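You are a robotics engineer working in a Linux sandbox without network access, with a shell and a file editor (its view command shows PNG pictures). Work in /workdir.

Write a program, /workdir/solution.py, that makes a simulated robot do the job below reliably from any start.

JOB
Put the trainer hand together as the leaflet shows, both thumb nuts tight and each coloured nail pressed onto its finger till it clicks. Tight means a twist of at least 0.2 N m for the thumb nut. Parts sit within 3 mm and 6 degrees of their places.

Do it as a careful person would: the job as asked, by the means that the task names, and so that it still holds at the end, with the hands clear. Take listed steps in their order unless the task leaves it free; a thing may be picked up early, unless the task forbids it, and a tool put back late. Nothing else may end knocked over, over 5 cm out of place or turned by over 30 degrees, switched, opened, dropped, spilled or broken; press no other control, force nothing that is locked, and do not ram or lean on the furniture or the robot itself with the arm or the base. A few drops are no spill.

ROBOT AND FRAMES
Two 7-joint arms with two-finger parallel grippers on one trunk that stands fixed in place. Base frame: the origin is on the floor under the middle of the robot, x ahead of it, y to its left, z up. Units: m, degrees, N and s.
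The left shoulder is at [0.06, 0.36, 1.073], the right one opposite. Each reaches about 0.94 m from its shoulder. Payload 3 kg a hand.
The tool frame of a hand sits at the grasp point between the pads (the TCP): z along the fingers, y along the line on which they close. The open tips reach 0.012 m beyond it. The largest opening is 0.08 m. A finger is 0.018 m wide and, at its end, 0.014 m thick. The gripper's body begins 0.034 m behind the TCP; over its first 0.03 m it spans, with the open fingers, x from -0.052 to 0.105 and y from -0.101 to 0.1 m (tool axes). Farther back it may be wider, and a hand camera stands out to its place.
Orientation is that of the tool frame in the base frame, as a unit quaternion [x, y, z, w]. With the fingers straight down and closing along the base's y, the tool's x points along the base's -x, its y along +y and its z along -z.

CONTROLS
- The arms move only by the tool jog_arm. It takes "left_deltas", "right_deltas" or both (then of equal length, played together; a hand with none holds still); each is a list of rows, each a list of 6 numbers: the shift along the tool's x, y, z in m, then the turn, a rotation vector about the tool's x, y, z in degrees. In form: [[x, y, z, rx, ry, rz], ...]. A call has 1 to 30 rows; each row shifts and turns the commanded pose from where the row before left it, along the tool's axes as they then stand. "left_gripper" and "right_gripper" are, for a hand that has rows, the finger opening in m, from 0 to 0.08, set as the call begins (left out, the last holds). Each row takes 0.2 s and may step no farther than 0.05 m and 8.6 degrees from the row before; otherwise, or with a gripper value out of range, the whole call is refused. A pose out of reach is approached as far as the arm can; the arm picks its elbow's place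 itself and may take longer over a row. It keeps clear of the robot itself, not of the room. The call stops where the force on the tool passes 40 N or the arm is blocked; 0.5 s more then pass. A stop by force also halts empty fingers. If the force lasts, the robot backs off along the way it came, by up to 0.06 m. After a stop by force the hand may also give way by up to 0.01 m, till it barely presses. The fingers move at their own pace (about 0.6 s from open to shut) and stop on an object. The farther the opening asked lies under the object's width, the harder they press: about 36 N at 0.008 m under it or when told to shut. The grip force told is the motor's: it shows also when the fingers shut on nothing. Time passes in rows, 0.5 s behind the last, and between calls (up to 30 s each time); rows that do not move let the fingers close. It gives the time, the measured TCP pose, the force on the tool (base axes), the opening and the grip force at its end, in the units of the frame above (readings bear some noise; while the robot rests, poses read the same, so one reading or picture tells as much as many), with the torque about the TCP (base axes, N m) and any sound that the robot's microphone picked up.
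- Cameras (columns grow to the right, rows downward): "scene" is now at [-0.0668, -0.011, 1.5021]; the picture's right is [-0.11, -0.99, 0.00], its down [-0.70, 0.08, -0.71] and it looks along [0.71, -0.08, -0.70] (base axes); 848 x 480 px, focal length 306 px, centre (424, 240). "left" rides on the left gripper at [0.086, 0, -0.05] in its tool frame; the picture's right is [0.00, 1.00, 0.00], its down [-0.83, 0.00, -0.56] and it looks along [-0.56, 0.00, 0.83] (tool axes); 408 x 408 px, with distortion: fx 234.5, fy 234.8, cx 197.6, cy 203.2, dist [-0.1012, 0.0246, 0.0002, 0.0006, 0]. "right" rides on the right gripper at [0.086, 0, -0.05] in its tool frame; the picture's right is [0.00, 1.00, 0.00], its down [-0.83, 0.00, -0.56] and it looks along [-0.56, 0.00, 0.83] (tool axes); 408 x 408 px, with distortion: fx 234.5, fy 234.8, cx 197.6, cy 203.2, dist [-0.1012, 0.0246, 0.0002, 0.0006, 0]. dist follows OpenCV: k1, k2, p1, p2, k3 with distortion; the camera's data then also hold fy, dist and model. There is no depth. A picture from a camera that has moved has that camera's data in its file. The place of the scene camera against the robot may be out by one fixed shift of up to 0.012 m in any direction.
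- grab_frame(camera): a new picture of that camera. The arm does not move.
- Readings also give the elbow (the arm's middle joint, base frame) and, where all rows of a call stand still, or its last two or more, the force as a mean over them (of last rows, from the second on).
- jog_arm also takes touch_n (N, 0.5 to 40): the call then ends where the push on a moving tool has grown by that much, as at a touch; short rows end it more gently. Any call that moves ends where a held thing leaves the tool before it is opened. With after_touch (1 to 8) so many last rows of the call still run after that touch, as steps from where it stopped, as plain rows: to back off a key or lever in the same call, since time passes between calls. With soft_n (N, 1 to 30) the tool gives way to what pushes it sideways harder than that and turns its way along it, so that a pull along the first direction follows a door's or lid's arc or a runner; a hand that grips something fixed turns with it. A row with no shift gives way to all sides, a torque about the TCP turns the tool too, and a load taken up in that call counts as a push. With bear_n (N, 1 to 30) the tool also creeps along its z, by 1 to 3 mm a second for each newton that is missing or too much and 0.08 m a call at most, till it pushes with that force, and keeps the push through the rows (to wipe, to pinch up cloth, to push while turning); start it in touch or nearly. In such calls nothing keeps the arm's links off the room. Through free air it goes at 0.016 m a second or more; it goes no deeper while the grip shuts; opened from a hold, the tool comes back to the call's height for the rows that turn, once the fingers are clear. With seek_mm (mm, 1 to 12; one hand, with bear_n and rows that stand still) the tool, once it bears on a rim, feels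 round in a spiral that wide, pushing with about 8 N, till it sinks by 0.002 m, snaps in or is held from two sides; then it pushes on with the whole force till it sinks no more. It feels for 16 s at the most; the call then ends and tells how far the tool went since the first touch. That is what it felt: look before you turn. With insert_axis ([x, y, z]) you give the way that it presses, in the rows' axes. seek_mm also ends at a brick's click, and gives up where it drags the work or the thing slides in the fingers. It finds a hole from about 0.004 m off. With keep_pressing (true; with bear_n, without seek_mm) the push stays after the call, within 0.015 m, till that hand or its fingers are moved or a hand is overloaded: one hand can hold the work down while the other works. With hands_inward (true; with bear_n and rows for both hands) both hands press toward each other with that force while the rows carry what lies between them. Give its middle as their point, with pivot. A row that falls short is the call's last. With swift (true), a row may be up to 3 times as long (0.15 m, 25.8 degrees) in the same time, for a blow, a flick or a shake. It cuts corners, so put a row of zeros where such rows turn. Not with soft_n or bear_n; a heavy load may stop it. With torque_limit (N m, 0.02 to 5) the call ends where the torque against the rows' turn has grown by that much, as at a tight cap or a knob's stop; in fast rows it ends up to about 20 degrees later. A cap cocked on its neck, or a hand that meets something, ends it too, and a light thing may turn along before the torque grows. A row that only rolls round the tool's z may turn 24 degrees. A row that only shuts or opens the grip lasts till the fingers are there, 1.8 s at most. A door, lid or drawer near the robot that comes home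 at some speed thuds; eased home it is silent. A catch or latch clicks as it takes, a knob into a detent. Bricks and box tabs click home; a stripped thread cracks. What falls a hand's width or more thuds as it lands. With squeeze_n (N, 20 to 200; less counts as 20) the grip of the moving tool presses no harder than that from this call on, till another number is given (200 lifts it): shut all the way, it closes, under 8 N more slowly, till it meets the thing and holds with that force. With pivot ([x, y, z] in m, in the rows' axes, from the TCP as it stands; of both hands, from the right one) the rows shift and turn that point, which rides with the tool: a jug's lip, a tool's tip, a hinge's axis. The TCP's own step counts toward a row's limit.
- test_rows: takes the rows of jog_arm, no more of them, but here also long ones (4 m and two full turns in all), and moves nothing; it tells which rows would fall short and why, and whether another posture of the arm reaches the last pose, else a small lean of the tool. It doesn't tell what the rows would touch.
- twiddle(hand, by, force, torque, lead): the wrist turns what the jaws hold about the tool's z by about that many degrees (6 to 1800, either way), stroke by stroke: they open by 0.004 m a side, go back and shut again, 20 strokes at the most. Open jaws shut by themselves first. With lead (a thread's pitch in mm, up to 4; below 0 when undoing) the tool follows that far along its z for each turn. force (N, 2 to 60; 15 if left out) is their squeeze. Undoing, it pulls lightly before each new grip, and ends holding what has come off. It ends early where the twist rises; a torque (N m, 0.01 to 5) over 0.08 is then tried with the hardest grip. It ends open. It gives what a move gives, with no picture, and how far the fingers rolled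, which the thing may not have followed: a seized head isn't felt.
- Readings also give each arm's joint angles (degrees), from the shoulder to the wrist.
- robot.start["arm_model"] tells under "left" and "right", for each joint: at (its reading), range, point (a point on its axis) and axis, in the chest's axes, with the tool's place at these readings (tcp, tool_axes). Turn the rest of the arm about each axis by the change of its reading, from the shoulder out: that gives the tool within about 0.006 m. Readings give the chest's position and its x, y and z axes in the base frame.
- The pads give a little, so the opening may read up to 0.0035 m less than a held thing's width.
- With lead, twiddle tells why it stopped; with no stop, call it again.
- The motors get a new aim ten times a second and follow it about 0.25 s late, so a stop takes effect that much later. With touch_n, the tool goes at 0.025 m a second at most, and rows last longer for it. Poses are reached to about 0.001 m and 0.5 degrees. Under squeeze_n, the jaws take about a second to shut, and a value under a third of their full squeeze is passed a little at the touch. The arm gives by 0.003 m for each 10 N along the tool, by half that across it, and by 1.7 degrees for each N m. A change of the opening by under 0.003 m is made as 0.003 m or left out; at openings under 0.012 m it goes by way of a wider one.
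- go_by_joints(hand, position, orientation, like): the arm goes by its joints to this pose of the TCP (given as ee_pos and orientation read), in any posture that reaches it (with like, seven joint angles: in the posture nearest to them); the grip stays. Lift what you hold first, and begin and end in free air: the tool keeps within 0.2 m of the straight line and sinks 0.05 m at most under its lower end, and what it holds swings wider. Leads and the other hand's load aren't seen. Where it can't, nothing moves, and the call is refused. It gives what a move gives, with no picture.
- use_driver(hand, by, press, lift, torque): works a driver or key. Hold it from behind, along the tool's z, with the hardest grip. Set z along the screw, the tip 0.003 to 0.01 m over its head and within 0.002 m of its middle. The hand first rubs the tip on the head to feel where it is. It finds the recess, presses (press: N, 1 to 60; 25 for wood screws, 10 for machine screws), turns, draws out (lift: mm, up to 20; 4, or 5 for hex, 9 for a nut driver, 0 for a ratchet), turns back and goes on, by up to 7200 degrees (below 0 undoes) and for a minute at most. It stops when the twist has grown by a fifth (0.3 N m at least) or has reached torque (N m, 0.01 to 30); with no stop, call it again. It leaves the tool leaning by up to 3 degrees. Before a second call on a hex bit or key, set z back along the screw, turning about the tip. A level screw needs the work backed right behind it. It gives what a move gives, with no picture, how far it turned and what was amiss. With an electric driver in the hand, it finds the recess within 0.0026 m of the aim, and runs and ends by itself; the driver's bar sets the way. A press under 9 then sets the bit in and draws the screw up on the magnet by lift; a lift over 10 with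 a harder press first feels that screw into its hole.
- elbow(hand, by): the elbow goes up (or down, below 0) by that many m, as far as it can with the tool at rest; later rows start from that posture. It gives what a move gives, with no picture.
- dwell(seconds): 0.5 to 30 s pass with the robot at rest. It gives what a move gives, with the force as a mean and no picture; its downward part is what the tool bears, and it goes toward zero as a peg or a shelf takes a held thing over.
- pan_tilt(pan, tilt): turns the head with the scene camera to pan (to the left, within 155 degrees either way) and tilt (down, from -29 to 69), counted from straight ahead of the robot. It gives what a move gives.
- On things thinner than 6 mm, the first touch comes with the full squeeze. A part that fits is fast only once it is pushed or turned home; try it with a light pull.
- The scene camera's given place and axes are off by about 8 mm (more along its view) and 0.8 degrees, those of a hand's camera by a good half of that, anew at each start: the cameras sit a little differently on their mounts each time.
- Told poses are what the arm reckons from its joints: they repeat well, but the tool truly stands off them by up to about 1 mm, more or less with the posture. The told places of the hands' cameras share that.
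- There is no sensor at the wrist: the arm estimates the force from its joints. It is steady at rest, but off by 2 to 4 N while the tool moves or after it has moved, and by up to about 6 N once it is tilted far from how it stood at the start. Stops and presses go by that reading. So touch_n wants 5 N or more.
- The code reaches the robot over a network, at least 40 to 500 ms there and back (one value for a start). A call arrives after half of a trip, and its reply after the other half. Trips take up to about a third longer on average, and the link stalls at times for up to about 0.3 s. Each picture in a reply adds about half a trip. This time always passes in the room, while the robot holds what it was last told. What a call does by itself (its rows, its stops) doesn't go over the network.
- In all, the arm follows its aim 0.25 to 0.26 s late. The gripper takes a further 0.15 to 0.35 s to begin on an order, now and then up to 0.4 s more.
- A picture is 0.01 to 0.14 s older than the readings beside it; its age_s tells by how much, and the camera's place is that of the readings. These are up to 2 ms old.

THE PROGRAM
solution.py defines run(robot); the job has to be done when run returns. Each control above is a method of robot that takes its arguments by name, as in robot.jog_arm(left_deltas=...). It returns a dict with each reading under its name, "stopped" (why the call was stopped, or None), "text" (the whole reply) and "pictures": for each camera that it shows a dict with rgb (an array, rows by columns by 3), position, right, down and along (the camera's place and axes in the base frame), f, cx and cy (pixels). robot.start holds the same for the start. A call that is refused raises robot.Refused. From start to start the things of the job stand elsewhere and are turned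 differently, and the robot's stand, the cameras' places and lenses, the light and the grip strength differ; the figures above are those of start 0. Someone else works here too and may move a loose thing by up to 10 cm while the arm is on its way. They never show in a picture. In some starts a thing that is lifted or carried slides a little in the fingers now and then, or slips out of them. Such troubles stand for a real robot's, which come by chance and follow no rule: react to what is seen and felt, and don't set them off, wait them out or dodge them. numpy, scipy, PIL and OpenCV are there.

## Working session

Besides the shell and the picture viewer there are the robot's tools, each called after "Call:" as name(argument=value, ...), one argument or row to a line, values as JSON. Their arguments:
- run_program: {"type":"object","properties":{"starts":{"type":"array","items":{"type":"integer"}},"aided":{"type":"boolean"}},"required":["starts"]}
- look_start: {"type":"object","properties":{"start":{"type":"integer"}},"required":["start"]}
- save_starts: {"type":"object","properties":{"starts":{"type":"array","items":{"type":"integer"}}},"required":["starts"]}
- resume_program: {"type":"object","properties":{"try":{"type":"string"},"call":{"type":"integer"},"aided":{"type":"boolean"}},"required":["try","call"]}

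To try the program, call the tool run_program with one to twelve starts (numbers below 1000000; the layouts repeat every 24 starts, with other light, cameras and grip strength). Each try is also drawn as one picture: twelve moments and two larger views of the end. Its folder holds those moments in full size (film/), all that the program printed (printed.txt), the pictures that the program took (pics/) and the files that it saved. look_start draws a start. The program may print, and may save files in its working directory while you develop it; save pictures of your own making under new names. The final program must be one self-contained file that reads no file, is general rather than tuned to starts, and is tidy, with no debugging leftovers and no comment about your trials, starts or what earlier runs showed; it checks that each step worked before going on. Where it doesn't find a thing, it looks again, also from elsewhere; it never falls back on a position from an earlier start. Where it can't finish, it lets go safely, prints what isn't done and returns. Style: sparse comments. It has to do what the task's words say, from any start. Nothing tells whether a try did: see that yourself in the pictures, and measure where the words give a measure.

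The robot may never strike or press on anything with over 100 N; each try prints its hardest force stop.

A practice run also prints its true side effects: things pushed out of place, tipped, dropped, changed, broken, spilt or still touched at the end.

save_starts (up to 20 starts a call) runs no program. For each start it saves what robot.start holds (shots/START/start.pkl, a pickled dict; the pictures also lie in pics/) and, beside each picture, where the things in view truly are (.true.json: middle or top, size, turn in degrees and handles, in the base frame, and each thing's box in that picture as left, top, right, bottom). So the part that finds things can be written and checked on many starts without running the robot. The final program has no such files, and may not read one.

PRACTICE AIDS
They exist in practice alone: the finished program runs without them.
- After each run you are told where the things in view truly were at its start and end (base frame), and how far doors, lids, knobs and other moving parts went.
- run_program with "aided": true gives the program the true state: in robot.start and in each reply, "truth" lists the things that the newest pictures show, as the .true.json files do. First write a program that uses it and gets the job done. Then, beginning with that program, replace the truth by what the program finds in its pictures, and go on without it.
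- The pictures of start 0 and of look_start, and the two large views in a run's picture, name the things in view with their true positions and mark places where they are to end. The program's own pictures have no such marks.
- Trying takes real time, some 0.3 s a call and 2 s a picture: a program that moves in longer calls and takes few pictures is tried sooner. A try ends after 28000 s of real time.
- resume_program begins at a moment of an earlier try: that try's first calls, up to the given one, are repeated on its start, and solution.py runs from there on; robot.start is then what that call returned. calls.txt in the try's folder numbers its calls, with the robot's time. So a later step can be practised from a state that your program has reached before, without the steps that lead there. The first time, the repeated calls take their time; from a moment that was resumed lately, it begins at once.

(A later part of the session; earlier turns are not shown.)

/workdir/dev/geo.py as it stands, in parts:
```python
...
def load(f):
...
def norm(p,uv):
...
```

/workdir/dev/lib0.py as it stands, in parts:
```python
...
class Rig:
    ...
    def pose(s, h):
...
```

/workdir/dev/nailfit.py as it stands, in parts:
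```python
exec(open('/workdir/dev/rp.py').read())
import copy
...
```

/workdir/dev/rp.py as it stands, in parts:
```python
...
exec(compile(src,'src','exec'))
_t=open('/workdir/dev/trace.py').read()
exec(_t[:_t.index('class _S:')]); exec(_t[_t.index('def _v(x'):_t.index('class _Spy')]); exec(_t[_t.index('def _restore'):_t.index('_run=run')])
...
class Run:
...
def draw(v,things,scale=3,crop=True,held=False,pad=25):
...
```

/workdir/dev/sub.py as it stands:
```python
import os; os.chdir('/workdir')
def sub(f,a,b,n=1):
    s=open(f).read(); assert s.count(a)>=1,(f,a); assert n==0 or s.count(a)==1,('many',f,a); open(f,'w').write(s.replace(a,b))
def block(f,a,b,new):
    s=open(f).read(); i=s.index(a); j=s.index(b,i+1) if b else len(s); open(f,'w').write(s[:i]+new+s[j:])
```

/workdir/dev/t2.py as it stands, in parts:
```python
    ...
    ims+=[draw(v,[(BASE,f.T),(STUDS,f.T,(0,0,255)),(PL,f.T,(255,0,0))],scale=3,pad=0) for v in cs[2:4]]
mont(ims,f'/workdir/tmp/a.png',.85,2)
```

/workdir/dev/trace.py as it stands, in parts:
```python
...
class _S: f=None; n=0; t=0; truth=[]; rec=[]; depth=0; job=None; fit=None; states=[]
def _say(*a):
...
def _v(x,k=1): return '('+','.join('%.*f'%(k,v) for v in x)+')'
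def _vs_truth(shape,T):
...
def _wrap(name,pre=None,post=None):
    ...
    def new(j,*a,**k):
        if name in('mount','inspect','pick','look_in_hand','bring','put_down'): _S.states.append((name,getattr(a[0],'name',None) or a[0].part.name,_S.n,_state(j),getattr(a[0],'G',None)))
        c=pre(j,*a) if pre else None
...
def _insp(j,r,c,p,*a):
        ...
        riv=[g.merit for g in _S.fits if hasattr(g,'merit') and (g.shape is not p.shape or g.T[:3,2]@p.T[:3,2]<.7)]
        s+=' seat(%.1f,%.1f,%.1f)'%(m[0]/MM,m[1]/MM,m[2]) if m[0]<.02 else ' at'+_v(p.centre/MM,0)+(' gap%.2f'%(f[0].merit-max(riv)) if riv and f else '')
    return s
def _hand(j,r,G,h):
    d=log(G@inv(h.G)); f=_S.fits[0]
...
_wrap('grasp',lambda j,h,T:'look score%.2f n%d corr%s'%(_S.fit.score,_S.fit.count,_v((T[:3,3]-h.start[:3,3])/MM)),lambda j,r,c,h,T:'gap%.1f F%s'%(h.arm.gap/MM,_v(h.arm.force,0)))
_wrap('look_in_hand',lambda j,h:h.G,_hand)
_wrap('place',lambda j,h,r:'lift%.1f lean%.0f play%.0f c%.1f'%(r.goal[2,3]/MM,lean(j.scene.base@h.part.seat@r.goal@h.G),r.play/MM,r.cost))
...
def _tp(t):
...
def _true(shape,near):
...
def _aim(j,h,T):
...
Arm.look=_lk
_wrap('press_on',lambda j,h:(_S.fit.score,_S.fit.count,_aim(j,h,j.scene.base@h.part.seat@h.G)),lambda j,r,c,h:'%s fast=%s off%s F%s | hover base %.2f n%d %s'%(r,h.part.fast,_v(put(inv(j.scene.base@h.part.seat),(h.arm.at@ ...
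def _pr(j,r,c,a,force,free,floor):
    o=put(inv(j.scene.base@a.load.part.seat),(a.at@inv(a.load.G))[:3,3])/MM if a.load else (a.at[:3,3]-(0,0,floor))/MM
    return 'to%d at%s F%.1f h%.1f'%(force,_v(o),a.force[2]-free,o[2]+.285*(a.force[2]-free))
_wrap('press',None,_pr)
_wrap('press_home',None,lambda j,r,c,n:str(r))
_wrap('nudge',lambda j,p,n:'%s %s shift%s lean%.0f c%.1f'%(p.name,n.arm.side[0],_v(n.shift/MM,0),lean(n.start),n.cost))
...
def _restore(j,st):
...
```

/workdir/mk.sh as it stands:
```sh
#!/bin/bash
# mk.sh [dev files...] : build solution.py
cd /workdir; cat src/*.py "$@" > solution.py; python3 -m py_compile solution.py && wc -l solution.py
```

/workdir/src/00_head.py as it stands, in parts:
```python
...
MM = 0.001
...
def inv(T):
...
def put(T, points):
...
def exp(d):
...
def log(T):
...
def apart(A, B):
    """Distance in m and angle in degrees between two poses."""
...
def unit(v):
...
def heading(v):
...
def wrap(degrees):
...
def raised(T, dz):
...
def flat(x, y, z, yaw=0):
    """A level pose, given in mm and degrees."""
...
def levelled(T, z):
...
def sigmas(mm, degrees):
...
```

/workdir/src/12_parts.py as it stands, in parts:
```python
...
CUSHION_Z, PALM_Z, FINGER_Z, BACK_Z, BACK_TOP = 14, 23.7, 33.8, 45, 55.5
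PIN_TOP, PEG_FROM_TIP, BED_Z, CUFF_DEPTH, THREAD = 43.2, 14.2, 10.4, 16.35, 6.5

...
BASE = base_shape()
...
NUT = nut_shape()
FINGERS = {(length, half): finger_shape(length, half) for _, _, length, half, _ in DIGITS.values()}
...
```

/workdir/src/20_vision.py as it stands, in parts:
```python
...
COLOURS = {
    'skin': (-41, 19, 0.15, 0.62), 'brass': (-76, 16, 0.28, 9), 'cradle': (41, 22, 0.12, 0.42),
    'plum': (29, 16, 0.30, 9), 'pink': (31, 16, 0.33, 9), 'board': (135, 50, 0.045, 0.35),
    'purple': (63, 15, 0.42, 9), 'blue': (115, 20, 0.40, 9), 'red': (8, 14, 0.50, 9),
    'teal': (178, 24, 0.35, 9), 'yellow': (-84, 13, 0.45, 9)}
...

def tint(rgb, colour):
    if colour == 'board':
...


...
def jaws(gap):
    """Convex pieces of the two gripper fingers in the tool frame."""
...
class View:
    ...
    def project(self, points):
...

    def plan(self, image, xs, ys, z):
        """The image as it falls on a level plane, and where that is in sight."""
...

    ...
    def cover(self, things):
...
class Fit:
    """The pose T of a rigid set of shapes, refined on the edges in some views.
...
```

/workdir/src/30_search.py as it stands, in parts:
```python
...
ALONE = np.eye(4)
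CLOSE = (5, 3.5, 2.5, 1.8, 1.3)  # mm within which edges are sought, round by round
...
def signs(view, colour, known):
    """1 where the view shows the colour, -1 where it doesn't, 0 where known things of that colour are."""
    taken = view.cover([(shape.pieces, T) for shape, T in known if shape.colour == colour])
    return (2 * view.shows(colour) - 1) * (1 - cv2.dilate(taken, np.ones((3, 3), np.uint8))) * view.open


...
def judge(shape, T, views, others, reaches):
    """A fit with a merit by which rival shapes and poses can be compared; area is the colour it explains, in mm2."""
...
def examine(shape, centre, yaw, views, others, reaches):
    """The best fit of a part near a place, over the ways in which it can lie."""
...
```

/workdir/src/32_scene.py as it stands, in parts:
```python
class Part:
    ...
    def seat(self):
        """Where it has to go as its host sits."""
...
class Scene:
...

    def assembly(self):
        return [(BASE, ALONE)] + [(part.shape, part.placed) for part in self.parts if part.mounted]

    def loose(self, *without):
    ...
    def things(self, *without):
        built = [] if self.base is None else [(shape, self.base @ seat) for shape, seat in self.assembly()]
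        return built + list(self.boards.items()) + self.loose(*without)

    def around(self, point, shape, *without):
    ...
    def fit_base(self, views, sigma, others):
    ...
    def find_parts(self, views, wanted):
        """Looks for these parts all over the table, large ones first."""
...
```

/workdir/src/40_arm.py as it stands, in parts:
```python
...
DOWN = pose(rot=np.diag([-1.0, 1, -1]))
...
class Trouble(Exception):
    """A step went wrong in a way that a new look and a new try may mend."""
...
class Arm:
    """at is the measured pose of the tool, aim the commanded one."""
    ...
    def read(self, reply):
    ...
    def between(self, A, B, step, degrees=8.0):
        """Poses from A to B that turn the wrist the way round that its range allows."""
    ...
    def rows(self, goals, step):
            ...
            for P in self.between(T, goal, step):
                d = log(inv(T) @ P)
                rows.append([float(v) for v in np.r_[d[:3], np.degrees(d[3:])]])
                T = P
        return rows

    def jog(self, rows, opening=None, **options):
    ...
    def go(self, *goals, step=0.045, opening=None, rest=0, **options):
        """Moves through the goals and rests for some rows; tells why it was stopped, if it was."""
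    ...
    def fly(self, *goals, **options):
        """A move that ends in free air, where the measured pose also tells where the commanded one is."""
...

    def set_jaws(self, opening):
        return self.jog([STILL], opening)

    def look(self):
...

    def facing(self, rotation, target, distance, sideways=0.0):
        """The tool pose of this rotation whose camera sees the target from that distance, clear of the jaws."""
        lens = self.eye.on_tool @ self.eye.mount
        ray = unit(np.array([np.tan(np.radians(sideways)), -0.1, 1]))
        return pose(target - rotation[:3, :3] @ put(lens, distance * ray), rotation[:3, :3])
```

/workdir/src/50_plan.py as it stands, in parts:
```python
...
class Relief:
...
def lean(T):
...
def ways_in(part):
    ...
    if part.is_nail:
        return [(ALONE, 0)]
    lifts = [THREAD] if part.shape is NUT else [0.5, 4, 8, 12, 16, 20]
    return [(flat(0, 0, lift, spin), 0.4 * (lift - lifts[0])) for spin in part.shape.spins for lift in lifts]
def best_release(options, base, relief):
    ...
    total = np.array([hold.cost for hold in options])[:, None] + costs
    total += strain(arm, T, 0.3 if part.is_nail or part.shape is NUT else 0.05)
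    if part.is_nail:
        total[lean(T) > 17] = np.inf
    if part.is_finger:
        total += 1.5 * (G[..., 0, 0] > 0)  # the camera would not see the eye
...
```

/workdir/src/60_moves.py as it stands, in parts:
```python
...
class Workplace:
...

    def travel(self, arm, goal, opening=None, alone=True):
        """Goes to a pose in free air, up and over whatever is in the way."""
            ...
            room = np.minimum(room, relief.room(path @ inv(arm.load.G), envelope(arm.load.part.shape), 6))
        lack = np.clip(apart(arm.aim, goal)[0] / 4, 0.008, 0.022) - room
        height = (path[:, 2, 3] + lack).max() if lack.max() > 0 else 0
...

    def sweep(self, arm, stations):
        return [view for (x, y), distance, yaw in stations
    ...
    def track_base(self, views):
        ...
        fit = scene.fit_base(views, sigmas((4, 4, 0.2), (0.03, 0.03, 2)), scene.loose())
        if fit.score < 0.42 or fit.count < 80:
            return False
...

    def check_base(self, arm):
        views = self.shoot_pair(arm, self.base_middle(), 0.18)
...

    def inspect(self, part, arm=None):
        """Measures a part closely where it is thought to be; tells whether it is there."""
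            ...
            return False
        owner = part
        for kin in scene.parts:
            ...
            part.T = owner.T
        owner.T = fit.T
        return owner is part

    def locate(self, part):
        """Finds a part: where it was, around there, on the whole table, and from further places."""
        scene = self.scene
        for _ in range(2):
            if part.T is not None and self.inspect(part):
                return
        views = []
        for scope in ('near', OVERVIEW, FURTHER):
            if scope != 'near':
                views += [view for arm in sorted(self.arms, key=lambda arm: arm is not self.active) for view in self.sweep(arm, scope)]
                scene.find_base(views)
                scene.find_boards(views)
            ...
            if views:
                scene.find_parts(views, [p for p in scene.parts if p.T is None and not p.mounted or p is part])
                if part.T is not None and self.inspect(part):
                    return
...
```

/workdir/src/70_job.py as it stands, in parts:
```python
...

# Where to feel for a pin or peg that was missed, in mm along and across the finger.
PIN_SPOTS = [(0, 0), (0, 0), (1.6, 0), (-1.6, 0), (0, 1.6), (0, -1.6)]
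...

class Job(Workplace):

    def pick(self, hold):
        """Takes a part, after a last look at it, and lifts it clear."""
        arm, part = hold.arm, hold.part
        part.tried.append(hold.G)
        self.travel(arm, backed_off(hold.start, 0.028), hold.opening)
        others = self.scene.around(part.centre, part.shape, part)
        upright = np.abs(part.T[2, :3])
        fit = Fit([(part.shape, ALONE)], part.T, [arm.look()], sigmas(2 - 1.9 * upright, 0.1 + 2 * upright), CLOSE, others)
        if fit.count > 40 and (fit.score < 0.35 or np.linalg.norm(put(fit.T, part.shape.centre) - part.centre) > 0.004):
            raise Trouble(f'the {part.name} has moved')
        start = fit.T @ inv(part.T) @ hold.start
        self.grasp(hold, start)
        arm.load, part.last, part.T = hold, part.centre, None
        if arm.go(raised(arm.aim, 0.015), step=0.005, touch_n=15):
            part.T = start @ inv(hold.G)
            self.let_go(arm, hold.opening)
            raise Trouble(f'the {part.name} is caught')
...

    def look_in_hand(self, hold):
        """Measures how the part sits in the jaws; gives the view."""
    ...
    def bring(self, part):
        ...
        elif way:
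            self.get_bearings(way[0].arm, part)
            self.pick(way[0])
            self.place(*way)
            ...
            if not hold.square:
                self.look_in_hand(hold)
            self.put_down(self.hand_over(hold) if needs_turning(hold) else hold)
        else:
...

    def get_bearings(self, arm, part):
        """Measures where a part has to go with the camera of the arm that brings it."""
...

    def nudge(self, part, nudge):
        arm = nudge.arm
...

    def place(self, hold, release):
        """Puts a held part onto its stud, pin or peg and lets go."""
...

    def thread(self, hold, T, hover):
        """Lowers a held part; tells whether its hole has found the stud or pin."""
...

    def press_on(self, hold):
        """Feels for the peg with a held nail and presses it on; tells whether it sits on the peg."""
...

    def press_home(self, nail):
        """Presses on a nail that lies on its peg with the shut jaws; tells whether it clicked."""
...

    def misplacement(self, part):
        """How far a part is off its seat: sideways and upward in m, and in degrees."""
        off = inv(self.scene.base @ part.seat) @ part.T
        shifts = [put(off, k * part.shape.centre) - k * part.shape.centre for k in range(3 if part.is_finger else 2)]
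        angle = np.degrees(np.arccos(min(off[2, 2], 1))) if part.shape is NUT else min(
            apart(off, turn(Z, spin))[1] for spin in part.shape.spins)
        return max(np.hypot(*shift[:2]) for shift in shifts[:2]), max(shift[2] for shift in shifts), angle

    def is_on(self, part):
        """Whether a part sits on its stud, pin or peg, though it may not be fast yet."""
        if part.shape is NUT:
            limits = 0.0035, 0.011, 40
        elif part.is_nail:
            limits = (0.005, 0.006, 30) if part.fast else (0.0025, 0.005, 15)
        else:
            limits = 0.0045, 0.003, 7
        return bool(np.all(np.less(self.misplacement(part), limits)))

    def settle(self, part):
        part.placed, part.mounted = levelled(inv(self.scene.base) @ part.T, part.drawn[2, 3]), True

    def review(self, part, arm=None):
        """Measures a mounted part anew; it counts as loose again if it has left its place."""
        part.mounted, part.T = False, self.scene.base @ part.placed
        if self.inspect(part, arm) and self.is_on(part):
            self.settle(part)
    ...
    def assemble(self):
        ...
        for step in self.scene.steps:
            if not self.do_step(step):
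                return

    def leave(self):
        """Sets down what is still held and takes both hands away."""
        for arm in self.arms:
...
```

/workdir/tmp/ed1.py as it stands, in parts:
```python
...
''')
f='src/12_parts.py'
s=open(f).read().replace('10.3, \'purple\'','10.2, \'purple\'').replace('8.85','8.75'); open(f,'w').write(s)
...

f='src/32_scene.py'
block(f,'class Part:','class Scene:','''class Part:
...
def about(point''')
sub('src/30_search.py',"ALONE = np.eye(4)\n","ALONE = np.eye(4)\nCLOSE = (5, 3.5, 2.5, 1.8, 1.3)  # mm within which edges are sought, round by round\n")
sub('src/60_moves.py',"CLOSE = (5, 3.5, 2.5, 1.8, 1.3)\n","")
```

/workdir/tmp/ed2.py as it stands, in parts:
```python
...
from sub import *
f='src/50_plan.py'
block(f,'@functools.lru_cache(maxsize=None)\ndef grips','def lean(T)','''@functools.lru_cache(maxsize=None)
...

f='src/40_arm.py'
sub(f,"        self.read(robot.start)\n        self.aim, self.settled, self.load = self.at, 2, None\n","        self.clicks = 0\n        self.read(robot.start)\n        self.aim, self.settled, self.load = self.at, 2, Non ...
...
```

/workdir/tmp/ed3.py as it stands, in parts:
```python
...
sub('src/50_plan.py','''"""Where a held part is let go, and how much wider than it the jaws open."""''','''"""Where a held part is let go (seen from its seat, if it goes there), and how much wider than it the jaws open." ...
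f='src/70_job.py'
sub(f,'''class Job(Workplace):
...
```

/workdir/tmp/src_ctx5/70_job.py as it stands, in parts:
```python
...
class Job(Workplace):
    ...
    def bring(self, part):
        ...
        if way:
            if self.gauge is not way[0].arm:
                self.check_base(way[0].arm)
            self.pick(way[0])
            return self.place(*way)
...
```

```bash
cd /workdir && cp -r src tmp/src_026 && python3 - <<'E'
exec(open('dev/sub.py').read())
# ---- arm
f='src/40_arm.py'
sub(f,"""                d = log(inv(T) @ P)
                rows.append([float(v) for v in np.r_[d[:3], np.degrees(d[3:])]])
                T = P
""","""                d = log(inv(T) @ P)
                d[:3] = d[:3].round(4)  # as the robot does
                rows.append([float(v) for v in np.r_[d[:3], np.degrees(d[3:])]])
                T = T @ exp(d)
""")
sub(f,"""    def set_jaws(self""","""    def poise(self, T):
        \"\"\"Goes to a pose in free air as closely as the arm can.\"\"\"
        self.fly(T, step=0.008)
        for _ in range(6):
            error = T[:3, 3] - self.at[:3, 3]
            if np.linalg.norm(error * (1, 1, 0.4)) < 0.0004:
                return
            self.go(pose(0.35 * error) @ self.aim)

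    def set_jaws(self""")
sub(f,"""    def facing(self, rotation, target, distance, sideways=0.0):
        \"\"\"The tool pose of this rotation whose camera sees the target from that distance, clear of the jaws.\"\"\"
        lens = self.eye.on_tool @ self.eye.mount
        ray = unit(np.array([np.tan(np.radians(sideways)), -0.1, 1]))
""","""    def facing(self, rotation, target, distance, sideways=0, upward=6):
        \"\"\"The tool pose of this rotation whose camera sees the target from that distance, so many degrees off its axis.\"\"\"
        lens = self.eye.on_tool @ self.eye.mount
        ray = unit(np.r_[np.tan(np.radians([sideways, -upward])), 1])
""")
# ---- parts
sub('src/12_parts.py','43.2, 14.2, 10.4','43.2, 13.1, 10.4')
# ---- vision
f='src/20_vision.py'
sub(f,"""def tint(rgb""","""def look_alike(a, b):
    if a not in COLOURS:
        return False
    (angle_a, _, least_a, most_a), (angle_b, _, least_b, most_b) = COLOURS[a], COLOURS[b]
    return abs(angle_a - angle_b) < 25 and max(least_a, least_b) < min(most_a, most_b)


def tint(rgb""")
sub(f,"""    if a not in COLOURS:
        return False
""","")
f='src/30_search.py'
sub(f,"0 where known things of that colour are","0 where known things of such a colour are")
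sub(f,"for shape, T in known if shape.colour == colour])","for shape, T in known if look_alike(shape.colour, colour)])")
# ---- scene
f='src/32_scene.py'
sub(f,"""    def assembly(self):
        return [(BASE, ALONE)] + [(part.shape, part.placed) for part in self.parts if part.mounted]""","""    def assembly(self, *without):
        return [(BASE, ALONE)] + [(part.shape, part.placed) for part in self.parts if part.mounted and part not in without]""")
sub(f,"for shape, seat in self.assembly()]","for shape, seat in self.assembly(*without)]")
# ---- plan
f='src/50_plan.py'
sub(f,"        return [(ALONE, 0)]\n","        return [(flat(0, 0, 5.5), 0)]\n")
sub(f,"""    total += strain(arm, T, 0.3 if part.is_nail or part.shape is NUT else 0.05)
    if part.is_nail:
        total[lean(T) > 17] = np.inf
""","""    total += strain(arm, T, 0.3 if part.is_nail or part.shape is NUT else 0.05)
    if part.is_nail:
        total[lean(T) > 25] = np.inf
""")
# ---- moves
f='src/60_moves.py'
block(f,"    def travel(self","        lack = np.clip",'''    def room(self, arm, path, relief, opening=None):
        """How far the tool, with what it holds, could sink at each pose."""
        room = np.min([relief.tool_room(path, gap, 6) for gap in np.linspace(arm.gap, arm.gap if opening is None else opening, 3)], 0)
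        if arm.load:
            room = np.minimum(room, relief.room(path @ inv(arm.load.G), envelope(arm.load.part.shape), 6))
        return room

    def travel(self, arm, goal, opening=None, alone=True):
        """Goes to a pose in free air, up and over whatever is in the way."""
        if alone:
            self.park(self.other(arm))
            self.active = arm
        path = np.array([arm.aim] + arm.between(arm.aim, goal, 0.008, 2.5))
        room = self.room(arm, path, self.relief(), opening)
''')
sub(f,"""    def sweep(self""",'''    def sight(self, arm, T, point=None, opening=None):
        """Goes to T and looks, first from over the point if one is given.

        The tool is turned as at T, so that the camera errs alike where a part is taken and where it is placed.
        """
        views = []
        if point is not None:
            stands = sorted(itertools.product((0.1, 0.115, 0.13, 0.15), (26, 18, 10, 2)), key=lambda p: p[0] - p[1] / 400)
            poses = np.array([arm.facing(T, point, distance, 0, upward) for distance, upward in stands])
            for over in poses[arm.reaches(poses, 0.004) & (self.room(arm, poses, self.relief(), opening) > 0.01)][:1]:
                self.travel(arm, over, opening)
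                views.append(arm.look())
        self.travel(arm, T, opening)
        return views + [arm.look()]

    def sweep(self''')
sub(f,"if fit.score < 0.42 or fit.count < 80:","if fit.score < 0.32 or fit.count < 80:")
sub(f,"""    def check_base(self""",'''    def track_host(self, part, views):
        """Refines where the part's host sits, as these views show it; tells whether it is still about there."""
        scene, host = self.scene, part.host
        T = scene.base @ levelled(host.placed, host.drawn[2, 3])
        others = scene.around(put(T, host.shape.centre), host.shape, host)
        fit = Fit([(host.shape, ALONE)], T, views, sigmas((2, 2, 0.7), (0.05, 0.05, 1.5)), CLOSE, others)
        if fit.score > 0.4:
            host.placed = inv(scene.base) @ fit.T
        return fit.score > 0.4

    def check_base(self''')
block(f,"    def inspect(self","        owner = part",'''    def inspect(self, part, swing=0):
        """Measures a part closely where it is thought to be; tells whether it is there."""
        scene, centre, shape = self.scene, part.centre, part.shape
        on_base = np.linalg.norm(centre - put(scene.base @ part.seat, shape.centre)) < 0.012
        arm = self.active if on_base else self.nearest(centre)
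        views = self.shoot_pair(arm, centre, 0.11 + 0.9 * shape.radius, heading(centre - arm.shoulder) - swing * arm.sign)
        if on_base and views and not self.track_base(views):
            known = scene.base
            self.check_base(arm)
            if apart(known, scene.base)[0] > 0.005:
                part.T = scene.base @ inv(known) @ part.T
                return self.inspect(part, swing)
        expected, part.last, part.T = part.T, centre, None
        if not views:
            return False
        others = scene.around(centre, shape)
        fit = judge(shape, expected, views, others, CLOSE)
        if not on_base or fit.score < 0.6:
            rival = examine(shape, centre, heading(expected[:3, 0]), views, others, (9, 6) + CLOSE[1:])
            rival = examine(shape, put(rival.T, shape.centre), heading(rival.T[:3, 0]), views, others, CLOSE[1:])
            if rival.merit > fit.merit + 0.1 * on_base:
                fit = rival
        if (fit.score < 0.4) if on_base else (fit.score < 0.5 or fit.area < 60):
            return False
''')
sub(f,"""        owner.T = fit.T
        return owner is part
""","""        owner.T = fit.T
        if on_base and part.is_nail:
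            self.track_host(part, views)
        return owner is part

    def confirm(self, part):
        \"\"\"Looks for a part where it is thought to be, from two sides if need be.\"\"\"
        expected = part.T
        for swing in (0, 80):
            part.T = expected if part.T is None else part.T
            if self.inspect(part, swing):
                return True
        return False
""")
sub(f,"""        for _ in range(2):
            if part.T is not None and self.inspect(part):
                return
""","""        if part.T is not None and self.confirm(part):
            return
""")
sub(f,"""                scene.find_parts(views, [p for p in scene.parts if p.T is None and not p.mounted or p is part])
                if part.T is not None and self.inspect(part):""","""                scene.find_parts(views, [p for p in scene.parts if not p.mounted and (p.T is None or p is part or scope is FURTHER)])
                if part.T is not None and self.confirm(part):""")
# ---- job
f='src/70_job.py'
block(f,"# Where to feel","class Job",'''# Where to feel for a pin that was missed, in mm along the finger.
PIN_SPOTS = (0, 0, 1.5, -1.5)


''')
block(f,"    def pick(self","        arm.load, part.last, part.T = hold",'''    def pick(self, hold):
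        """Takes a part, after a last look at it, and lifts it clear."""
        arm, part = hold.arm, hold.part
        part.tried.append(hold.G)
        views = self.sight(arm, backed_off(hold.start, 0.028), part.T[:3, 3] if part.host else None, hold.opening)
        others = self.scene.around(part.centre, part.shape, part)
        upright = np.abs(part.T[2, :3])
        sigma = sigmas(2 - (1.3 if len(views) > 1 else 1.9) * upright, 0.1 + 2 * upright)
        fit = Fit([(part.shape, ALONE)], part.T, views, sigma, CLOSE, others)
        shift = put(fit.T, part.shape.centre) - part.centre
        if fit.count > 40 and (fit.score < 0.35 or np.linalg.norm(shift) > 0.005):
            raise Trouble(f'the {part.name} has moved')
        start = fit.T @ inv(part.T) @ hold.start
        self.grasp(hold, raised(start, -shift[2]))
        hold.G = hold.G @ exp(log(inv(start) @ arm.at) * (1, 0, 1, 0, 1, 0))  # the pads set the rest right
''')
block(f,"    def look_in_hand(self","    def plan(self",'''    def look_in_hand(self, hold, view):
        """Measures how the part sits in the jaws; it takes a clearly better fit to believe that it has slid."""
        shape, closing = hold.part.shape, np.abs(hold.G[:3, 1])
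        others, best = self.scene.around(hold.arm.at[:3, 3], shape), None
        for mm, degrees, reaches in ((0.3, 0.5, CLOSE[1:]), (1.5, 5, CLOSE), (5, 6, (12, 8) + CLOSE)):
            sigma = sigmas(mm - (mm - 0.3) * closing, (0.7 if hold.square else 5) + degrees * closing)
            fit = Fit([(shape, ALONE)], inv(hold.G), [view], sigma, reaches, others, put(hold.G, 0.008 * Z), held=True)
            if best is None or fit.score > best.score + 0.04 + 7 / max(best.count, 30):
                best = fit
        if best.score > 0.45:
            hold.G = inv(best.T)

''')
sub(f,"""            self.get_bearings(way[0].arm, part)
""","""            if self.gauge is not way[0].arm:
                self.check_base(way[0].arm)
""")
sub(f,"""                self.look_in_hand(hold)
            self.put_down(""","""                self.look_in_hand(hold, hold.arm.look())
            self.put_down(""")
sub(f,"""        self.look_in_hand(hold)
        counter""","""        self.look_in_hand(hold, giver.look())
        counter""")
block(f,"    def get_bearings(self","    def nudge(self","")
block(f,"    def place(self","    def thread(self",'''    def take_aim(self, hold, T):
        """Measures a held part and its seat from T; tells whether the seat is about where it was."""
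        arm, part, scene = hold.arm, hold.part, self.scene
        views = self.sight(arm, T, put(scene.base, part.seat[:3, 3]) if part.host else None)
        part.last = arm.at[:3, 3]
        self.look_in_hand(hold, views[-1])
        held = cv2.dilate(views[-1].cover([(part.shape.solids, arm.at @ inv(hold.G))]), np.ones((9, 9), np.uint8))
        for view in views:
            view.open[held > 0] = 0
        if part.host:
            return self.track_host(part, views)
        fit = scene.fit_base(views, sigmas((2, 2, 0.1), (0.02, 0.02, 1)), scene.loose())
        return fit.count < 100 or fit.score > 0.25

    def place(self, hold, release):
        """Puts a held part onto its stud or pin, or drops it onto its peg from just above."""
        arm, part, scene = hold.arm, hold.part, self.scene
        spots, checked = list(PIN_SPOTS) if part.is_finger else [0, 0], False
        for _ in range(len(spots) + 3):
            hover, before = max(part.entry + 0.006 - release.goal[2, 3], 0.004), hold.G
            T = scene.base @ part.seat @ release.goal @ hold.G
            if not self.take_aim(hold, raised(T, 0.028 if part.host else hover)) and not checked:
                self.check_base(self.other(arm))
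                checked = True
                continue
            distance, angle = apart(before, hold.G)
            if distance > 0.002 or angle > 3 or checked:
                way = best_release([hold], scene.base, self.relief())
                if way is None:
                    break
                hover, release = max(hover + release.goal[2, 3] - way[1].goal[2, 3], 0.004), way[1]
            T = scene.base @ part.seat @ flat(spots.pop(0), 0, 0) @ release.goal @ hold.G
            if part.is_nail:
                arm.poise(T)
            else:
                self.travel(arm, raised(T, hover))
            if part.is_nail or self.thread(hold, T, hover):
                part.T, part.tried = scene.base @ raised(part.seat, THREAD * MM * (part.shape is NUT)), []
                return self.let_go(arm, hold.width + release.play)
            arm.go(raised(T, hover), step=0.005)
            if not spots:
                break
        self.put_down(hold)

''')
block(f,"    def press_on(self","    def press_home(self","")
block(f,"    def misplacement(self","    def settle(self",'''    def misplacement(self, part):
        """How far a part is off its seat: sideways and upward in m, tilted and turned in degrees."""
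        off = inv(self.scene.base @ part.seat) @ part.T
        shifts = [put(off, k * part.shape.centre) - k * part.shape.centre for k in range(3 if part.is_finger else 2)]
        twist = min(abs(wrap(heading(off[:3, 0]) - spin)) for spin in part.shape.spins)
        return max(np.hypot(*shift[:2]) for shift in shifts[:2]), max(shift[2] for shift in shifts), lean(-off), twist

    def is_on(self, part):
        """Whether a part sits on its stud, pin or peg, though it may not be fast yet."""
        if part.shape is NUT:
            limits = 0.0035, 0.011, 40, 180
        elif part.is_nail:
            limits = (0.004, 0.005, 25, 10) if part.fast else (0.0018, 0.004, 9, 4.5)
        else:
            limits = 0.0045, 0.003, 7, 5
        return bool(np.all(np.less(self.misplacement(part), limits)))

''')
sub(f,"def review(self, part, arm=None):","def review(self, part):")
sub(f,"if self.inspect(part, arm) and self.is_on(part):","if self.confirm(part) and self.is_on(part):")
sub(f,"""            if not self.do_step(step):
                return
""","""            if not self.do_step(step):
                return
        for nail in self.scene.steps[-1]:
            self.review(nail.host)
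""")
# ---- tracer
f='dev/trace.py'
sub(f,"def _hand(j,r,G,h):","def _hand(j,r,G,h,v):")
sub(f,"_wrap('look_in_hand',lambda j,h:h.G,_hand)","_wrap('look_in_hand',lambda j,h,v:h.G,_hand)")
sub(f,"s+=' seat(%.1f,%.1f,%.1f)'%(m[0]/MM,m[1]/MM,m[2]) if m[0]<.02","o=inv(j.scene.base@p.seat)@p.T\n        s+=' seat(%.1f,%.1f,%.1f,%.1f)'%(m[0]/MM,m[1]/MM,m[2],m[3])+(' rel'+_v(o[:3,3]/MM)+_v(np.degrees(log(o)[3:]))+_nail(j,p) if p.is_nail else '') if m[0]<.02")
block(f,"_wrap('press_on'","def _pr(",'''def _nail(j,p):
    f=p.host; mid=put(j.scene.base@f.seat,f.shape.centre); t=_true(f.shape,mid); n=_true(p.shape,mid)
    if t is None or n is None: return ''
    N=inv(_tp(t)@inv(f.drawn)@p.drawn)@_tp(n)
    return ' TRUE%s y%.0f t%d%s'%(_v(N[:3,3]/MM),heading(N[:3,0]),n['tilt'],' fast'*p.fast)
_poise=Arm.poise
def _ps(a,T):
    _poise(a,T); _say('poise off%s'%_v((a.at[:3,3]-T[:3,3])/MM),_aim(_S.job,a.load,a.at))
Arm.poise=_ps
def _th(j,r,c,p,v):
    d=inv(c)@p.host.placed; f=_S.fit
    return '%s v%d score%.2f n%d d%s%.1f '%(r,len(v),f.score,f.count,_v((put(d,(inv(p.host.drawn)@p.drawn)[:3,3])-(inv(p.host.drawn)@p.drawn)[:3,3])/MM),heading(d[:3,0]))+_vs_truth(p.host.shape,j.scene.base@p.host.placed)
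_wrap('track_host',lambda j,p,v:p.host.placed,_th)
_wrap('take_aim')
''')
sub(f,"_wrap('press',None,_pr)\n","")
sub(f,"'look_in_hand','bring','put_down')","'look_in_hand','bring','put_down','track_host')")
E
./mk.sh dev/trace.py
```

```text
2176 solution.py
```

```bash
cd /workdir && python3 - <<'E'
exec(open('dev/sub.py').read())
f='src/70_job.py'
sub(f,"lean(-off), twist","lean(off @ DOWN), twist")
sub(f,"            part.T = start @ inv(hold.G)\n","            part.T, part.fast = fit.T, part.is_nail\n")
E
cat > dev/miss.py <<'E'
_MISS={'purple nail':[(2.6,0)],'blue nail':[(-2.6,0)],'teal nail':[(0,2.4)]}
_ps0=Arm.poise
def _ps2(a,T):
    p=a.load.part; m=_MISS.get(p.name)
    if m:
        o=m.pop(0); _say('DELIBERATE',o); T=pose((_S.job.scene.base@p.seat)[:3,:3]@np.r_[o,0]*MM)@T
    _ps0(a,T)
Arm.poise=_ps2
E
./mk.sh dev/trace.py dev/miss.py
```

```text
2184 solution.py
```

Call:
run_program(
  starts=[2,4],
  aided=true,
)

```text
start 2: the program ran to its end; ended at 1557 s after 811 calls; force stops 0; side effects: none; picture: runs/038_start2/film.png
truly, at the start (base frame, m): trainer hand base middle [0.768, -0.022, 0.777], turned -92.0 degrees; hand cushion middle [0.827, 0.192, 0.76], turned -93.0 degrees; trainer palm middle [0.83, 0.281, 0.766], turned -93.0 degrees; trainer hand back middle [0.835, 0.382, 0.76], turned -93.0 degrees; wrist cuff middle [0.659, 0.373, 0.755], turned 127.0 degrees; trainer thumb middle [0.81, -0.36, 0.762], turned -90.0 degrees; trainer medium finger middle [0.777, -0.152, 0.749], turned 178.0 degrees; trainer long finger middle [0.811, -0.26, 0.763], turned -90.0 degrees; trainer medium finger middle [0.638, -0.36, 0.748], turned -5.0 degrees; trainer short finger middle [0.809, -0.31, 0.762], turned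 -90.0 degrees; thumb nut middle [0.717, 0.267, 0.755], turned 34.0 degrees; thumb nut middle [0.713, 0.205, 0.755], turned 0.0 degrees; purple trainer nail middle [0.701, -0.31, 0.763], turned -90.0 degrees; red trainer nail middle [0.701, -0.41, 0.763], turned -90.0 degrees; teal trainer nail middle [0.701, -0.21, 0.763], turned -90.0 degrees; yellow trainer nail middle [0.701, -0.26, 0.763], turned -90.0 degrees
truly, at the end (base frame, m): trainer hand base middle [0.674, 0.028, 0.777], turned -91.0 degrees; hand cushion middle [0.724, 0.015, 0.759], turned -91.0 degrees; trainer palm middle [0.723, 0.02, 0.775], turned -91.0 degrees; trainer hand back middle [0.722, 0.02, 0.791], turned -91.0 degrees; wrist cuff middle [0.761, 0.014, 0.791], turned 89.0 degrees; trainer thumb middle [0.696, 0.087, 0.781], turned -150.0 degrees; trainer medium finger middle [0.636, 0.002, 0.781], turned -84.0 degrees; trainer long finger middle [0.631, 0.032, 0.781], turned -98.0 degrees; trainer medium finger middle [0.641, 0.063, 0.781], turned -113.0 degrees; trainer short finger middle [0.646, -0.027, 0.781], turned -69.0 degrees; thumb nut middle [0.761, 0.014, 0.808], turned 2.0 degrees; thumb nut middle [0.705, 0.016, 0.803], turned 1.0 degrees; red trainer nail middle [0.607, 0.077, 0.788], turned -111.0 degrees; teal trainer nail middle [0.588, 0.038, 0.788], turned -96.0 degrees; yellow trainer nail middle [0.6, -0.002, 0.788], turned -84.0 degrees; blue trainer nail middle [0.62, -0.037, 0.788], turned -69.0 degrees
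truly, parts that move: pink mailer front wall turns from 90 (shut) to 0 (open) degrees: 0 at the start, 0 to 0 on the way, 0 at the end; pink mailer right front ear turns from 90 (shut) to 0 (open) degrees: -0 at the start, -0 to -0 on the way, -0 at the end; pink mailer left front ear turns from 90 (shut) to 0 (open) degrees: -0 at the start, -0 to -0 on the way, -0 at the end
Not done: index finger
sim 1557 s, cpu 103 s, calls 811

start 4: the program ran to its end; ended at 1395 s after 790 calls; force stops 0; side effects: none; picture: runs/038_start4/film.png
truly, at the start (base frame, m): trainer hand base middle [0.766, -0.093, 0.777], turned -91.0 degrees; hand cushion middle [0.812, 0.105, 0.76], turned -95.0 degrees; trainer palm middle [0.819, 0.194, 0.766], turned -95.0 degrees; trainer hand back middle [0.828, 0.295, 0.76], turned -95.0 degrees; wrist cuff middle [0.674, 0.359, 0.755], turned 75.0 degrees; trainer thumb middle [0.815, -0.414, 0.762], turned -91.0 degrees; trainer medium finger middle [0.815, -0.266, 0.763], turned 69.0 degrees; trainer long finger middle [0.818, -0.314, 0.763], turned -91.0 degrees; trainer medium finger middle [0.814, -0.464, 0.763], turned -91.0 degrees; trainer short finger middle [0.816, -0.364, 0.762], turned -91.0 degrees; thumb nut middle [0.686, 0.244, 0.755], turned -8.0 degrees; thumb nut middle [0.72, 0.159, 0.755], turned -9.0 degrees; purple trainer nail middle [0.708, -0.362, 0.763], turned -91.0 degrees; red trainer nail middle [0.706, -0.462, 0.763], turned -91.0 degrees; teal trainer nail middle [0.71, -0.262, 0.763], turned -91.0 degrees; yellow trainer nail middle [0.709, -0.312, 0.763], turned -91.0 degrees
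truly, at the end (base frame, m): trainer hand base middle [0.675, -0.045, 0.777], turned -92.0 degrees; hand cushion middle [0.725, -0.059, 0.759], turned -92.0 degrees; trainer palm middle [0.725, -0.053, 0.775], turned -94.0 degrees; trainer hand back middle [0.724, -0.053, 0.791], turned -91.0 degrees; wrist cuff middle [0.763, -0.059, 0.791], turned 88.0 degrees; trainer thumb middle [0.699, 0.014, 0.781], turned -150.0 degrees; trainer medium finger middle [0.643, -0.009, 0.781], turned -112.0 degrees; trainer long finger middle [0.632, -0.038, 0.781], turned -98.0 degrees; trainer medium finger middle [0.638, -0.07, 0.781], turned -83.0 degrees; trainer short finger middle [0.646, -0.098, 0.781], turned -68.0 degrees; thumb nut middle [0.707, -0.058, 0.803], turned -46.0 degrees; thumb nut middle [0.763, -0.06, 0.808], turned -45.0 degrees; red trainer nail middle [0.609, 0.005, 0.788], turned -113.0 degrees; teal trainer nail middle [0.59, -0.032, 0.788], turned -102.0 degrees; yellow trainer nail middle [0.602, -0.074, 0.788], turned -86.0 degrees; blue trainer nail middle [0.62, -0.109, 0.788], turned -69.0 degrees
truly, parts that move: pink mailer front wall turns from 90 (shut) to 0 (open) degrees: 0 at the start, 0 to 0 on the way, 0 at the end; pink mailer right front ear turns from 90 (shut) to 0 (open) degrees: -0 at the start, -0 to -0 on the way, -0 at the end; pink mailer left front ear turns from 90 (shut) to 0 (open) degrees: -0 at the start, -0 to -0 on the way, -0 at the end; nail bar stool seat turns from 0 (shut) to 360 (open) degrees: 0 at the start, 0 to 0 on the way, 0 at the end
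the part slipped out of the grip
Not done: index finger, ring finger
sim 1395 s, cpu 80 s, calls 790
```

```bash
cd /workdir; python3 dev/fin.py 038; for s in 2 4; do echo "== $s"; sed -n '/mount purple/,$p' runs/038_start$s/trace.txt | grep "seat(\|poise\|DELIB\|press_home\|!!\|False\|put_down at" | sed 's/ \+/ /g; s/inspect //; s/ nail//; s/area[0-9]* //; s/err([^)]*) //; s/seat([^)]*) rel/rel/' | cut -d' ' -f2,4- | cut -c1-150; done
```

```text
038_start2 16 worst index finger 2.2 | bad: [] []
038_start4 16 worst index finger 2.7 | bad: [('index finger', 2.7, -0.2, 1.0, 0.0, 3.2), ('teal nail', 2.7, 0.4, -3.0, 0.0, 2.6)] []
== 2
466 DELIBERATE (2.6, 0)
473 poise off(0.4,0.6,0.4) miss(3.4,-1.1)
479 purple True yaw0.6 tilt 14/14 rel(3.0,1.3,2.1)(-0.9,13.5,0.2) TRUE(3.4,0.2,0.6) y-1 t14
500 poise off(-0.1,0.1,0.4) miss(-0.5,0.4)
506 purple True yaw-0.3 tilt 1/0 rel(0.3,0.3,2.9)(-0.0,1.1,2.1) TRUE(-0.2,-0.2,1.6) y2 t0
514 press_home True
518 purple True yaw0.4 tilt 1/0 rel(-0.1,0.3,1.4)(-0.1,1.5,2.3) TRUE(-0.2,0.3,0.6) y2 t0 fast
540 DELIBERATE (-2.6, 0)
547 poise off(-0.0,-0.5,-0.2) miss(-3.1,0.6)
553 blue True yaw-0.6 tilt 15/14 rel(-2.7,-0.3,3.4)(-2.4,14.9,0.7) TRUE(-1.4,0.3,2.6) y1 t14
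573 poise off(-0.3,-0.1,-0.2) miss(-0.2,-0.3)
579 blue True yaw-0.5 tilt 2/0 rel(-0.6,-0.2,1.7)(-2.2,0.9,0.5) TRUE(0.4,0.1,1.6) y1 t0
588 press_home True
592 blue True yaw-0.2 tilt 0/0 rel(-0.7,-0.3,1.1)(0.1,0.1,-0.5) TRUE(-0.5,0.0,0.6) y0 t0 fast
614 DELIBERATE (0, 2.4)
619 poise off(-0.1,-0.3,0.1) miss(-2.0,3.2)
625 teal True yaw-0.6 tilt 1/0 rel(-0.5,0.7,2.2)(-0.0,0.8,21.2) TRUE(-0.0,1.3,1.6) y22 t0
645 poise off(0.6,0.9,-0.2) miss(-1.3,-0.9)
651 teal True yaw-0.4 tilt 1/0 rel(-0.9,0.2,2.2)(0.1,1.0,10.9) TRUE(-0.1,0.4,1.6) y11 t0
676 poise off(0.4,0.2,0.2) miss(-1.0,0.7)
682 teal True yaw0.1 tilt 2/0 rel(-0.6,-0.3,2.1)(1.5,1.0,0.6) TRUE(-0.1,0.2,1.6) y1 t0
692 press_home True
696 teal True yaw0.1 tilt 1/0 rel(-0.6,0.1,1.0)(-0.0,0.9,1.6) TRUE(0.1,-0.1,0.6) y2 t0 fast
714 poise off(-0.1,0.2,-0.5) miss(-1.1,-0.2)
720 red True yaw0.4 tilt 2/0 rel(-0.4,0.1,2.2)(1.7,0.8,1.7) TRUE(0.4,-0.3,1.6) y1 t0
728 press_home True
732 red True yaw0.4 tilt 2/0 rel(-0.5,0.2,1.0)(1.4,1.3,2.3) TRUE(0.4,0.2,0.6) y2 t0 fast
750 poise off(-0.1,0.2,-0.3) miss(-0.7,-1.4)
756 yellow True yaw-0.1 tilt 1/0 rel(-0.4,0.2,2.2)(-0.2,1.4,0.1) TRUE(-0.2,-0.8,1.6) y0 t0
765 press_home True
769 yellow True yaw0.4 tilt 2/0 rel(-0.2,-0.2,1.4)(-1.2,1.3,0.2) TRUE(-0.1,0.2,0.6) y0 t0 fast
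773 purple True yaw0.2 tilt 1/0 rel(-0.0,0.4,1.5)(0.0,1.1,2.2) TRUE(-0.2,0.3,0.6) y2 t0 fast
777 blue True rel(-0.6,-0.3,1.0)(-0.6,0.2,-0.6)
781 teal True yaw0.4 tilt 2/0 rel(-0.6,-0.1,0.9)(1.1,1.1,1.5) TRUE(0.1,-0.1,0.6) y2 t0 fast
785 red True yaw0.7 tilt 2/0 rel(-0.2,-0.1,1.0)(-1.0,1.5,2.5) TRUE(0.4,0.2,0.6) y2 t0 fast
789 yellow True yaw0.2 tilt 2/0 rel(-0.2,-0.3,1.5)(-1.2,1.0,0.1) TRUE(-0.1,0.2,0.6) y0 t0 fast
793 thumb True score0.69 n174 yaw0.4 tilt 2/0 seat(0.8,0.8,1.8,2.2)
797 little finger True score0.83 n154 yaw0.4 tilt 5/0 seat(0.8,1.1,5.3,1.1)
801 middle finger True score0.61 n258 yaw0.8 tilt 4/0 seat(0.8,1.9,4.2,0.6)
805 index finger True score0.74 n201 yaw0.4 tilt 15/0 seat(1.8,2.3,14.8,0.6)
809 ring finger True score0.72 n204 yaw0.2 tilt 4/0 seat(0.8,2.1,4.3,0.0)
== 4
473 DELIBERATE (2.6, 0)
477 poise off(-0.1,0.1,-0.5) miss(3.1,0.9)
483 purple True yaw-0.0 tilt 14/14 rel(3.6,0.0,1.6)(1.1,13.8,-0.1) TRUE(4.6,-1.1,0.6) y-1 t14
506 poise off(0.1,0.1,-0.1) miss(-1.4,-0.8)
512 purple True yaw0.1 tilt 2/0 rel(0.3,0.0,1.8)(-1.2,1.3,0.7) TRUE(0.2,-0.9,1.6) y0 t0
519 press_home True
523 purple True yaw-0.8 tilt 2/0 rel(-0.2,-0.0,0.6)(-1.5,1.3,0.5) TRUE(0.2,-1.0,0.6) y1 t0 fast
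546 DELIBERATE (-2.6, 0)
547 poise off(0.4,0.2,0.1) miss(-3.3,0.2)
553 blue True yaw2.1 tilt 13/14 rel(-3.3,-1.0,3.3)(7.7,9.9,0.7) TRUE(-3.1,-1.1,2.6) y-1 t14
568 poise off(0.2,0.2,0.0) miss(-1.0,-0.3)
574 blue True yaw-1.1 tilt 2/0 rel(-0.7,-0.2,2.0)(-2.3,0.6,-0.2) TRUE(-0.1,0.5,1.6) y0 t0
584 press_home True
588 blue True rel(-0.8,-0.3,0.8)(-0.2,1.2,-0.4)
610 DELIBERATE (0, 2.4)
617 poise off(0.1,0.5,-0.4) miss(-1.2,1.5)
623 teal True yaw-0.4 tilt 1/0 rel(-0.3,0.2,1.8)(0.7,0.9,-9.8) TRUE(-0.7,-0.3,1.6) y-10 t0
647 poise off(-0.3,0.0,0.1) miss(-0.3,0.1)
653 teal True yaw0.2 tilt 2/0 rel(-0.8,-0.0,1.8)(1.0,1.3,-3.5) TRUE(-0.8,-0.8,1.6) y-4 t0
662 press_home True
666 teal True yaw0.1 tilt 1/0 rel(-0.2,-0.2,0.3)(0.4,1.0,-3.3) TRUE(-0.9,0.2,0.6) y-4 t0 fast
684 poise off(0.2,-0.2,0.2) miss(-0.5,-0.5)
690 red True yaw0.2 tilt 3/0 rel(-0.7,-0.1,1.9)(3.3,0.7,-0.4) TRUE(-0.5,-0.5,1.6) y-1 t0
699 press_home True
703 red True yaw0.3 tilt 4/0 rel(-0.8,0.3,0.8)(4.4,0.5,-0.1) TRUE(0.4,-0.2,0.6) y-1 t0 fast
727 poise off(0.6,-0.5,0.6) miss(-0.9,0.8)
733 yellow True yaw-0.3 tilt 1/0 rel(-0.1,-0.1,2.2)(-0.1,1.2,-2.1) TRUE(-0.1,0.4,1.6) y-2 t0
743 press_home True
747 yellow True yaw0.1 tilt 2/0 rel(-0.3,-0.3,1.1)(-1.0,1.9,-3.0) TRUE(-0.1,-0.2,0.6) y-3 t0 fast
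751 purple True yaw-0.6 tilt 2/0 rel(-0.1,0.2,0.9)(-1.2,1.7,1.1) TRUE(0.2,-1.0,0.6) y1 t0 fast
756 blue True yaw0.5 tilt 1/0 rel(-0.7,-0.3,0.8)(-0.2,0.7,-0.7) TRUE(-0.1,0.5,0.6) y-1 t0 fast
760 teal True yaw0.2 tilt 1/0 rel(-0.8,-0.2,1.0)(0.1,0.8,-3.4) TRUE(-0.9,0.2,0.6) y-4 t0 fast
764 red True yaw-0.0 tilt 2/0 rel(-0.6,-0.1,0.6)(-0.2,1.9,-0.8) TRUE(0.4,-0.2,0.6) y-1 t0 fast
768 yellow True yaw0.1 tilt 2/0 rel(-0.8,-0.4,1.3)(-0.5,1.5,-3.2) TRUE(-0.1,-0.2,0.6) y-3 t0 fast
772 thumb True score0.70 n175 yaw-0.2 tilt 0/0 seat(1.6,-0.9,0.4,2.8)
776 little finger True score0.82 n155 yaw0.0 tilt 6/0 seat(1.8,-1.0,6.0,3.0)
780 middle finger True score0.71 n248 yaw-0.3 tilt 2/0 seat(2.0,-0.5,1.7,0.7)
784 index finger True score0.76 n204 yaw-0.3 tilt 11/0 seat(1.8,0.2,11.1,0.7)
788 ring finger True score0.74 n216 yaw0.3 tilt 8/0 seat(1.9,-1.1,7.6,2.2)
```

```bash
cd /workdir && cat > dev/t19.py <<'E'
exec(open('/workdir/dev/rp.py').read())
ims=[]
for name in sys.argv[1:]:
    R=Run(name); j=R.job
    for st in R.states:
        if st[0]=='track_host' and 'nail' in st[1] and any(s[0]=='look_in_hand' and s[2]==st[2] for s in R.states):
            _restore(j,st[3]); p=R.part(st[1]); h=p.host; sc=j.scene
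            vs=[R.view(n) for n in [i for i in R.shots if i<=st[2]][-2:]]
            G=[s for s in R.states if s[0]=='look_in_hand' and s[2]==st[2]][0][4]
            held=cv2.dilate(vs[-1].cover([(p.shape.solids,vs[-1].at@inv(G))]),np.ones((9,9),np.uint8))
            for v in vs: v.open[held>0]=0
            L,half=[k for k,v in FINGERS.items() if v is h.shape][0]; keep=list(h.shape.holes); out=[]
            T=sc.base@levelled(h.placed,h.drawn[2,3]); others=sc.around(put(T,h.shape.centre),h.shape,h)
            h.shape.holes=keep[:2]; f0=Fit([(h.shape,ALONE)],T,vs,sigmas((2,2,.7),(.05,.05,1.5)),CLOSE,others)
            h.shape.holes=keep
            f=Fit([(h.shape,ALONE)],T,vs,sigmas((2,2,.7),(.05,.05,1.5)),CLOSE,others)
            print(st[1:3],'G00 %.0f'%G[0,0],'%.2f %.2f'%(f0.score,f.score),_v((inv(f0.T)@f.T)[:3,3]/MM),'z%.1f'%((f.T-T)[2,3]/MM))
            if len(ims)<12:
                for v in vs:
                    im=draw(v,[(h.shape,f0.T)],6,False); c=(v.project(put(f0.T,[(L-13)*MM,0,.01]))*6).astype(int)
                    ims.append(im[max(c[1]-200,0):c[1]+200,max(c[0]-170,0):c[0]+170])
H=max(i.shape[0] for i in ims); ims=[cv2.copyMakeBorder(i,0,H-i.shape[0],0,340-i.shape[1],0) for i in ims]
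cv2.imwrite('tmp/a.png',np.vstack([np.hstack(ims[0:12:2][:5]),np.hstack(ims[1:12:2][:5])]))
E
python3 dev/t19.py 038_start2 038_start4
```

```text
('purple nail', 466) G00 -1 0.78 0.75 (0.1,0.1,-0.3) z-0.9
('purple nail', 498) G00 1 0.80 0.75 (-0.2,-0.1,0.2) z-0.2
('blue nail', 540) G00 1 0.82 0.75 (-0.4,-0.0,0.1) z-0.4
('blue nail', 566) G00 1 0.81 0.74 (-0.4,-0.0,0.3) z-0.2
('teal nail', 614) G00 1 0.80 0.75 (-0.4,0.0,0.2) z-0.2
('teal nail', 638) G00 1 0.82 0.76 (-0.4,0.0,0.1) z-0.4
('teal nail', 669) G00 1 0.81 0.73 (-0.3,-0.0,0.4) z0.1
('red nail', 713) G00 1 0.78 0.73 (-0.4,0.1,0.0) z-0.2
('yellow nail', 749) G00 1 0.77 0.72 (-0.4,-0.1,0.2) z-0.1
('purple nail', 473) G00 -1 0.76 0.72 (0.0,0.0,-0.3) z-0.9
('purple nail', 501) G00 1 0.78 0.73 (-0.4,-0.1,0.2) z-0.3
('blue nail', 546) G00 1 0.82 0.76 (-0.4,-0.1,0.1) z-0.4
('blue nail', 567) G00 1 0.81 0.74 (-0.4,-0.0,0.3) z-0.3
('teal nail', 610) G00 1 0.82 0.76 (-0.3,0.0,0.3) z-0.1
('teal nail', 641) G00 1 0.82 0.75 (-0.3,0.1,0.3) z-0.1
('red nail', 683) G00 1 0.79 0.74 (-0.3,-0.0,0.2) z-0.3
('yellow nail', 720) G00 1 0.80 0.75 (-0.3,0.0,0.2) z-0.1
```

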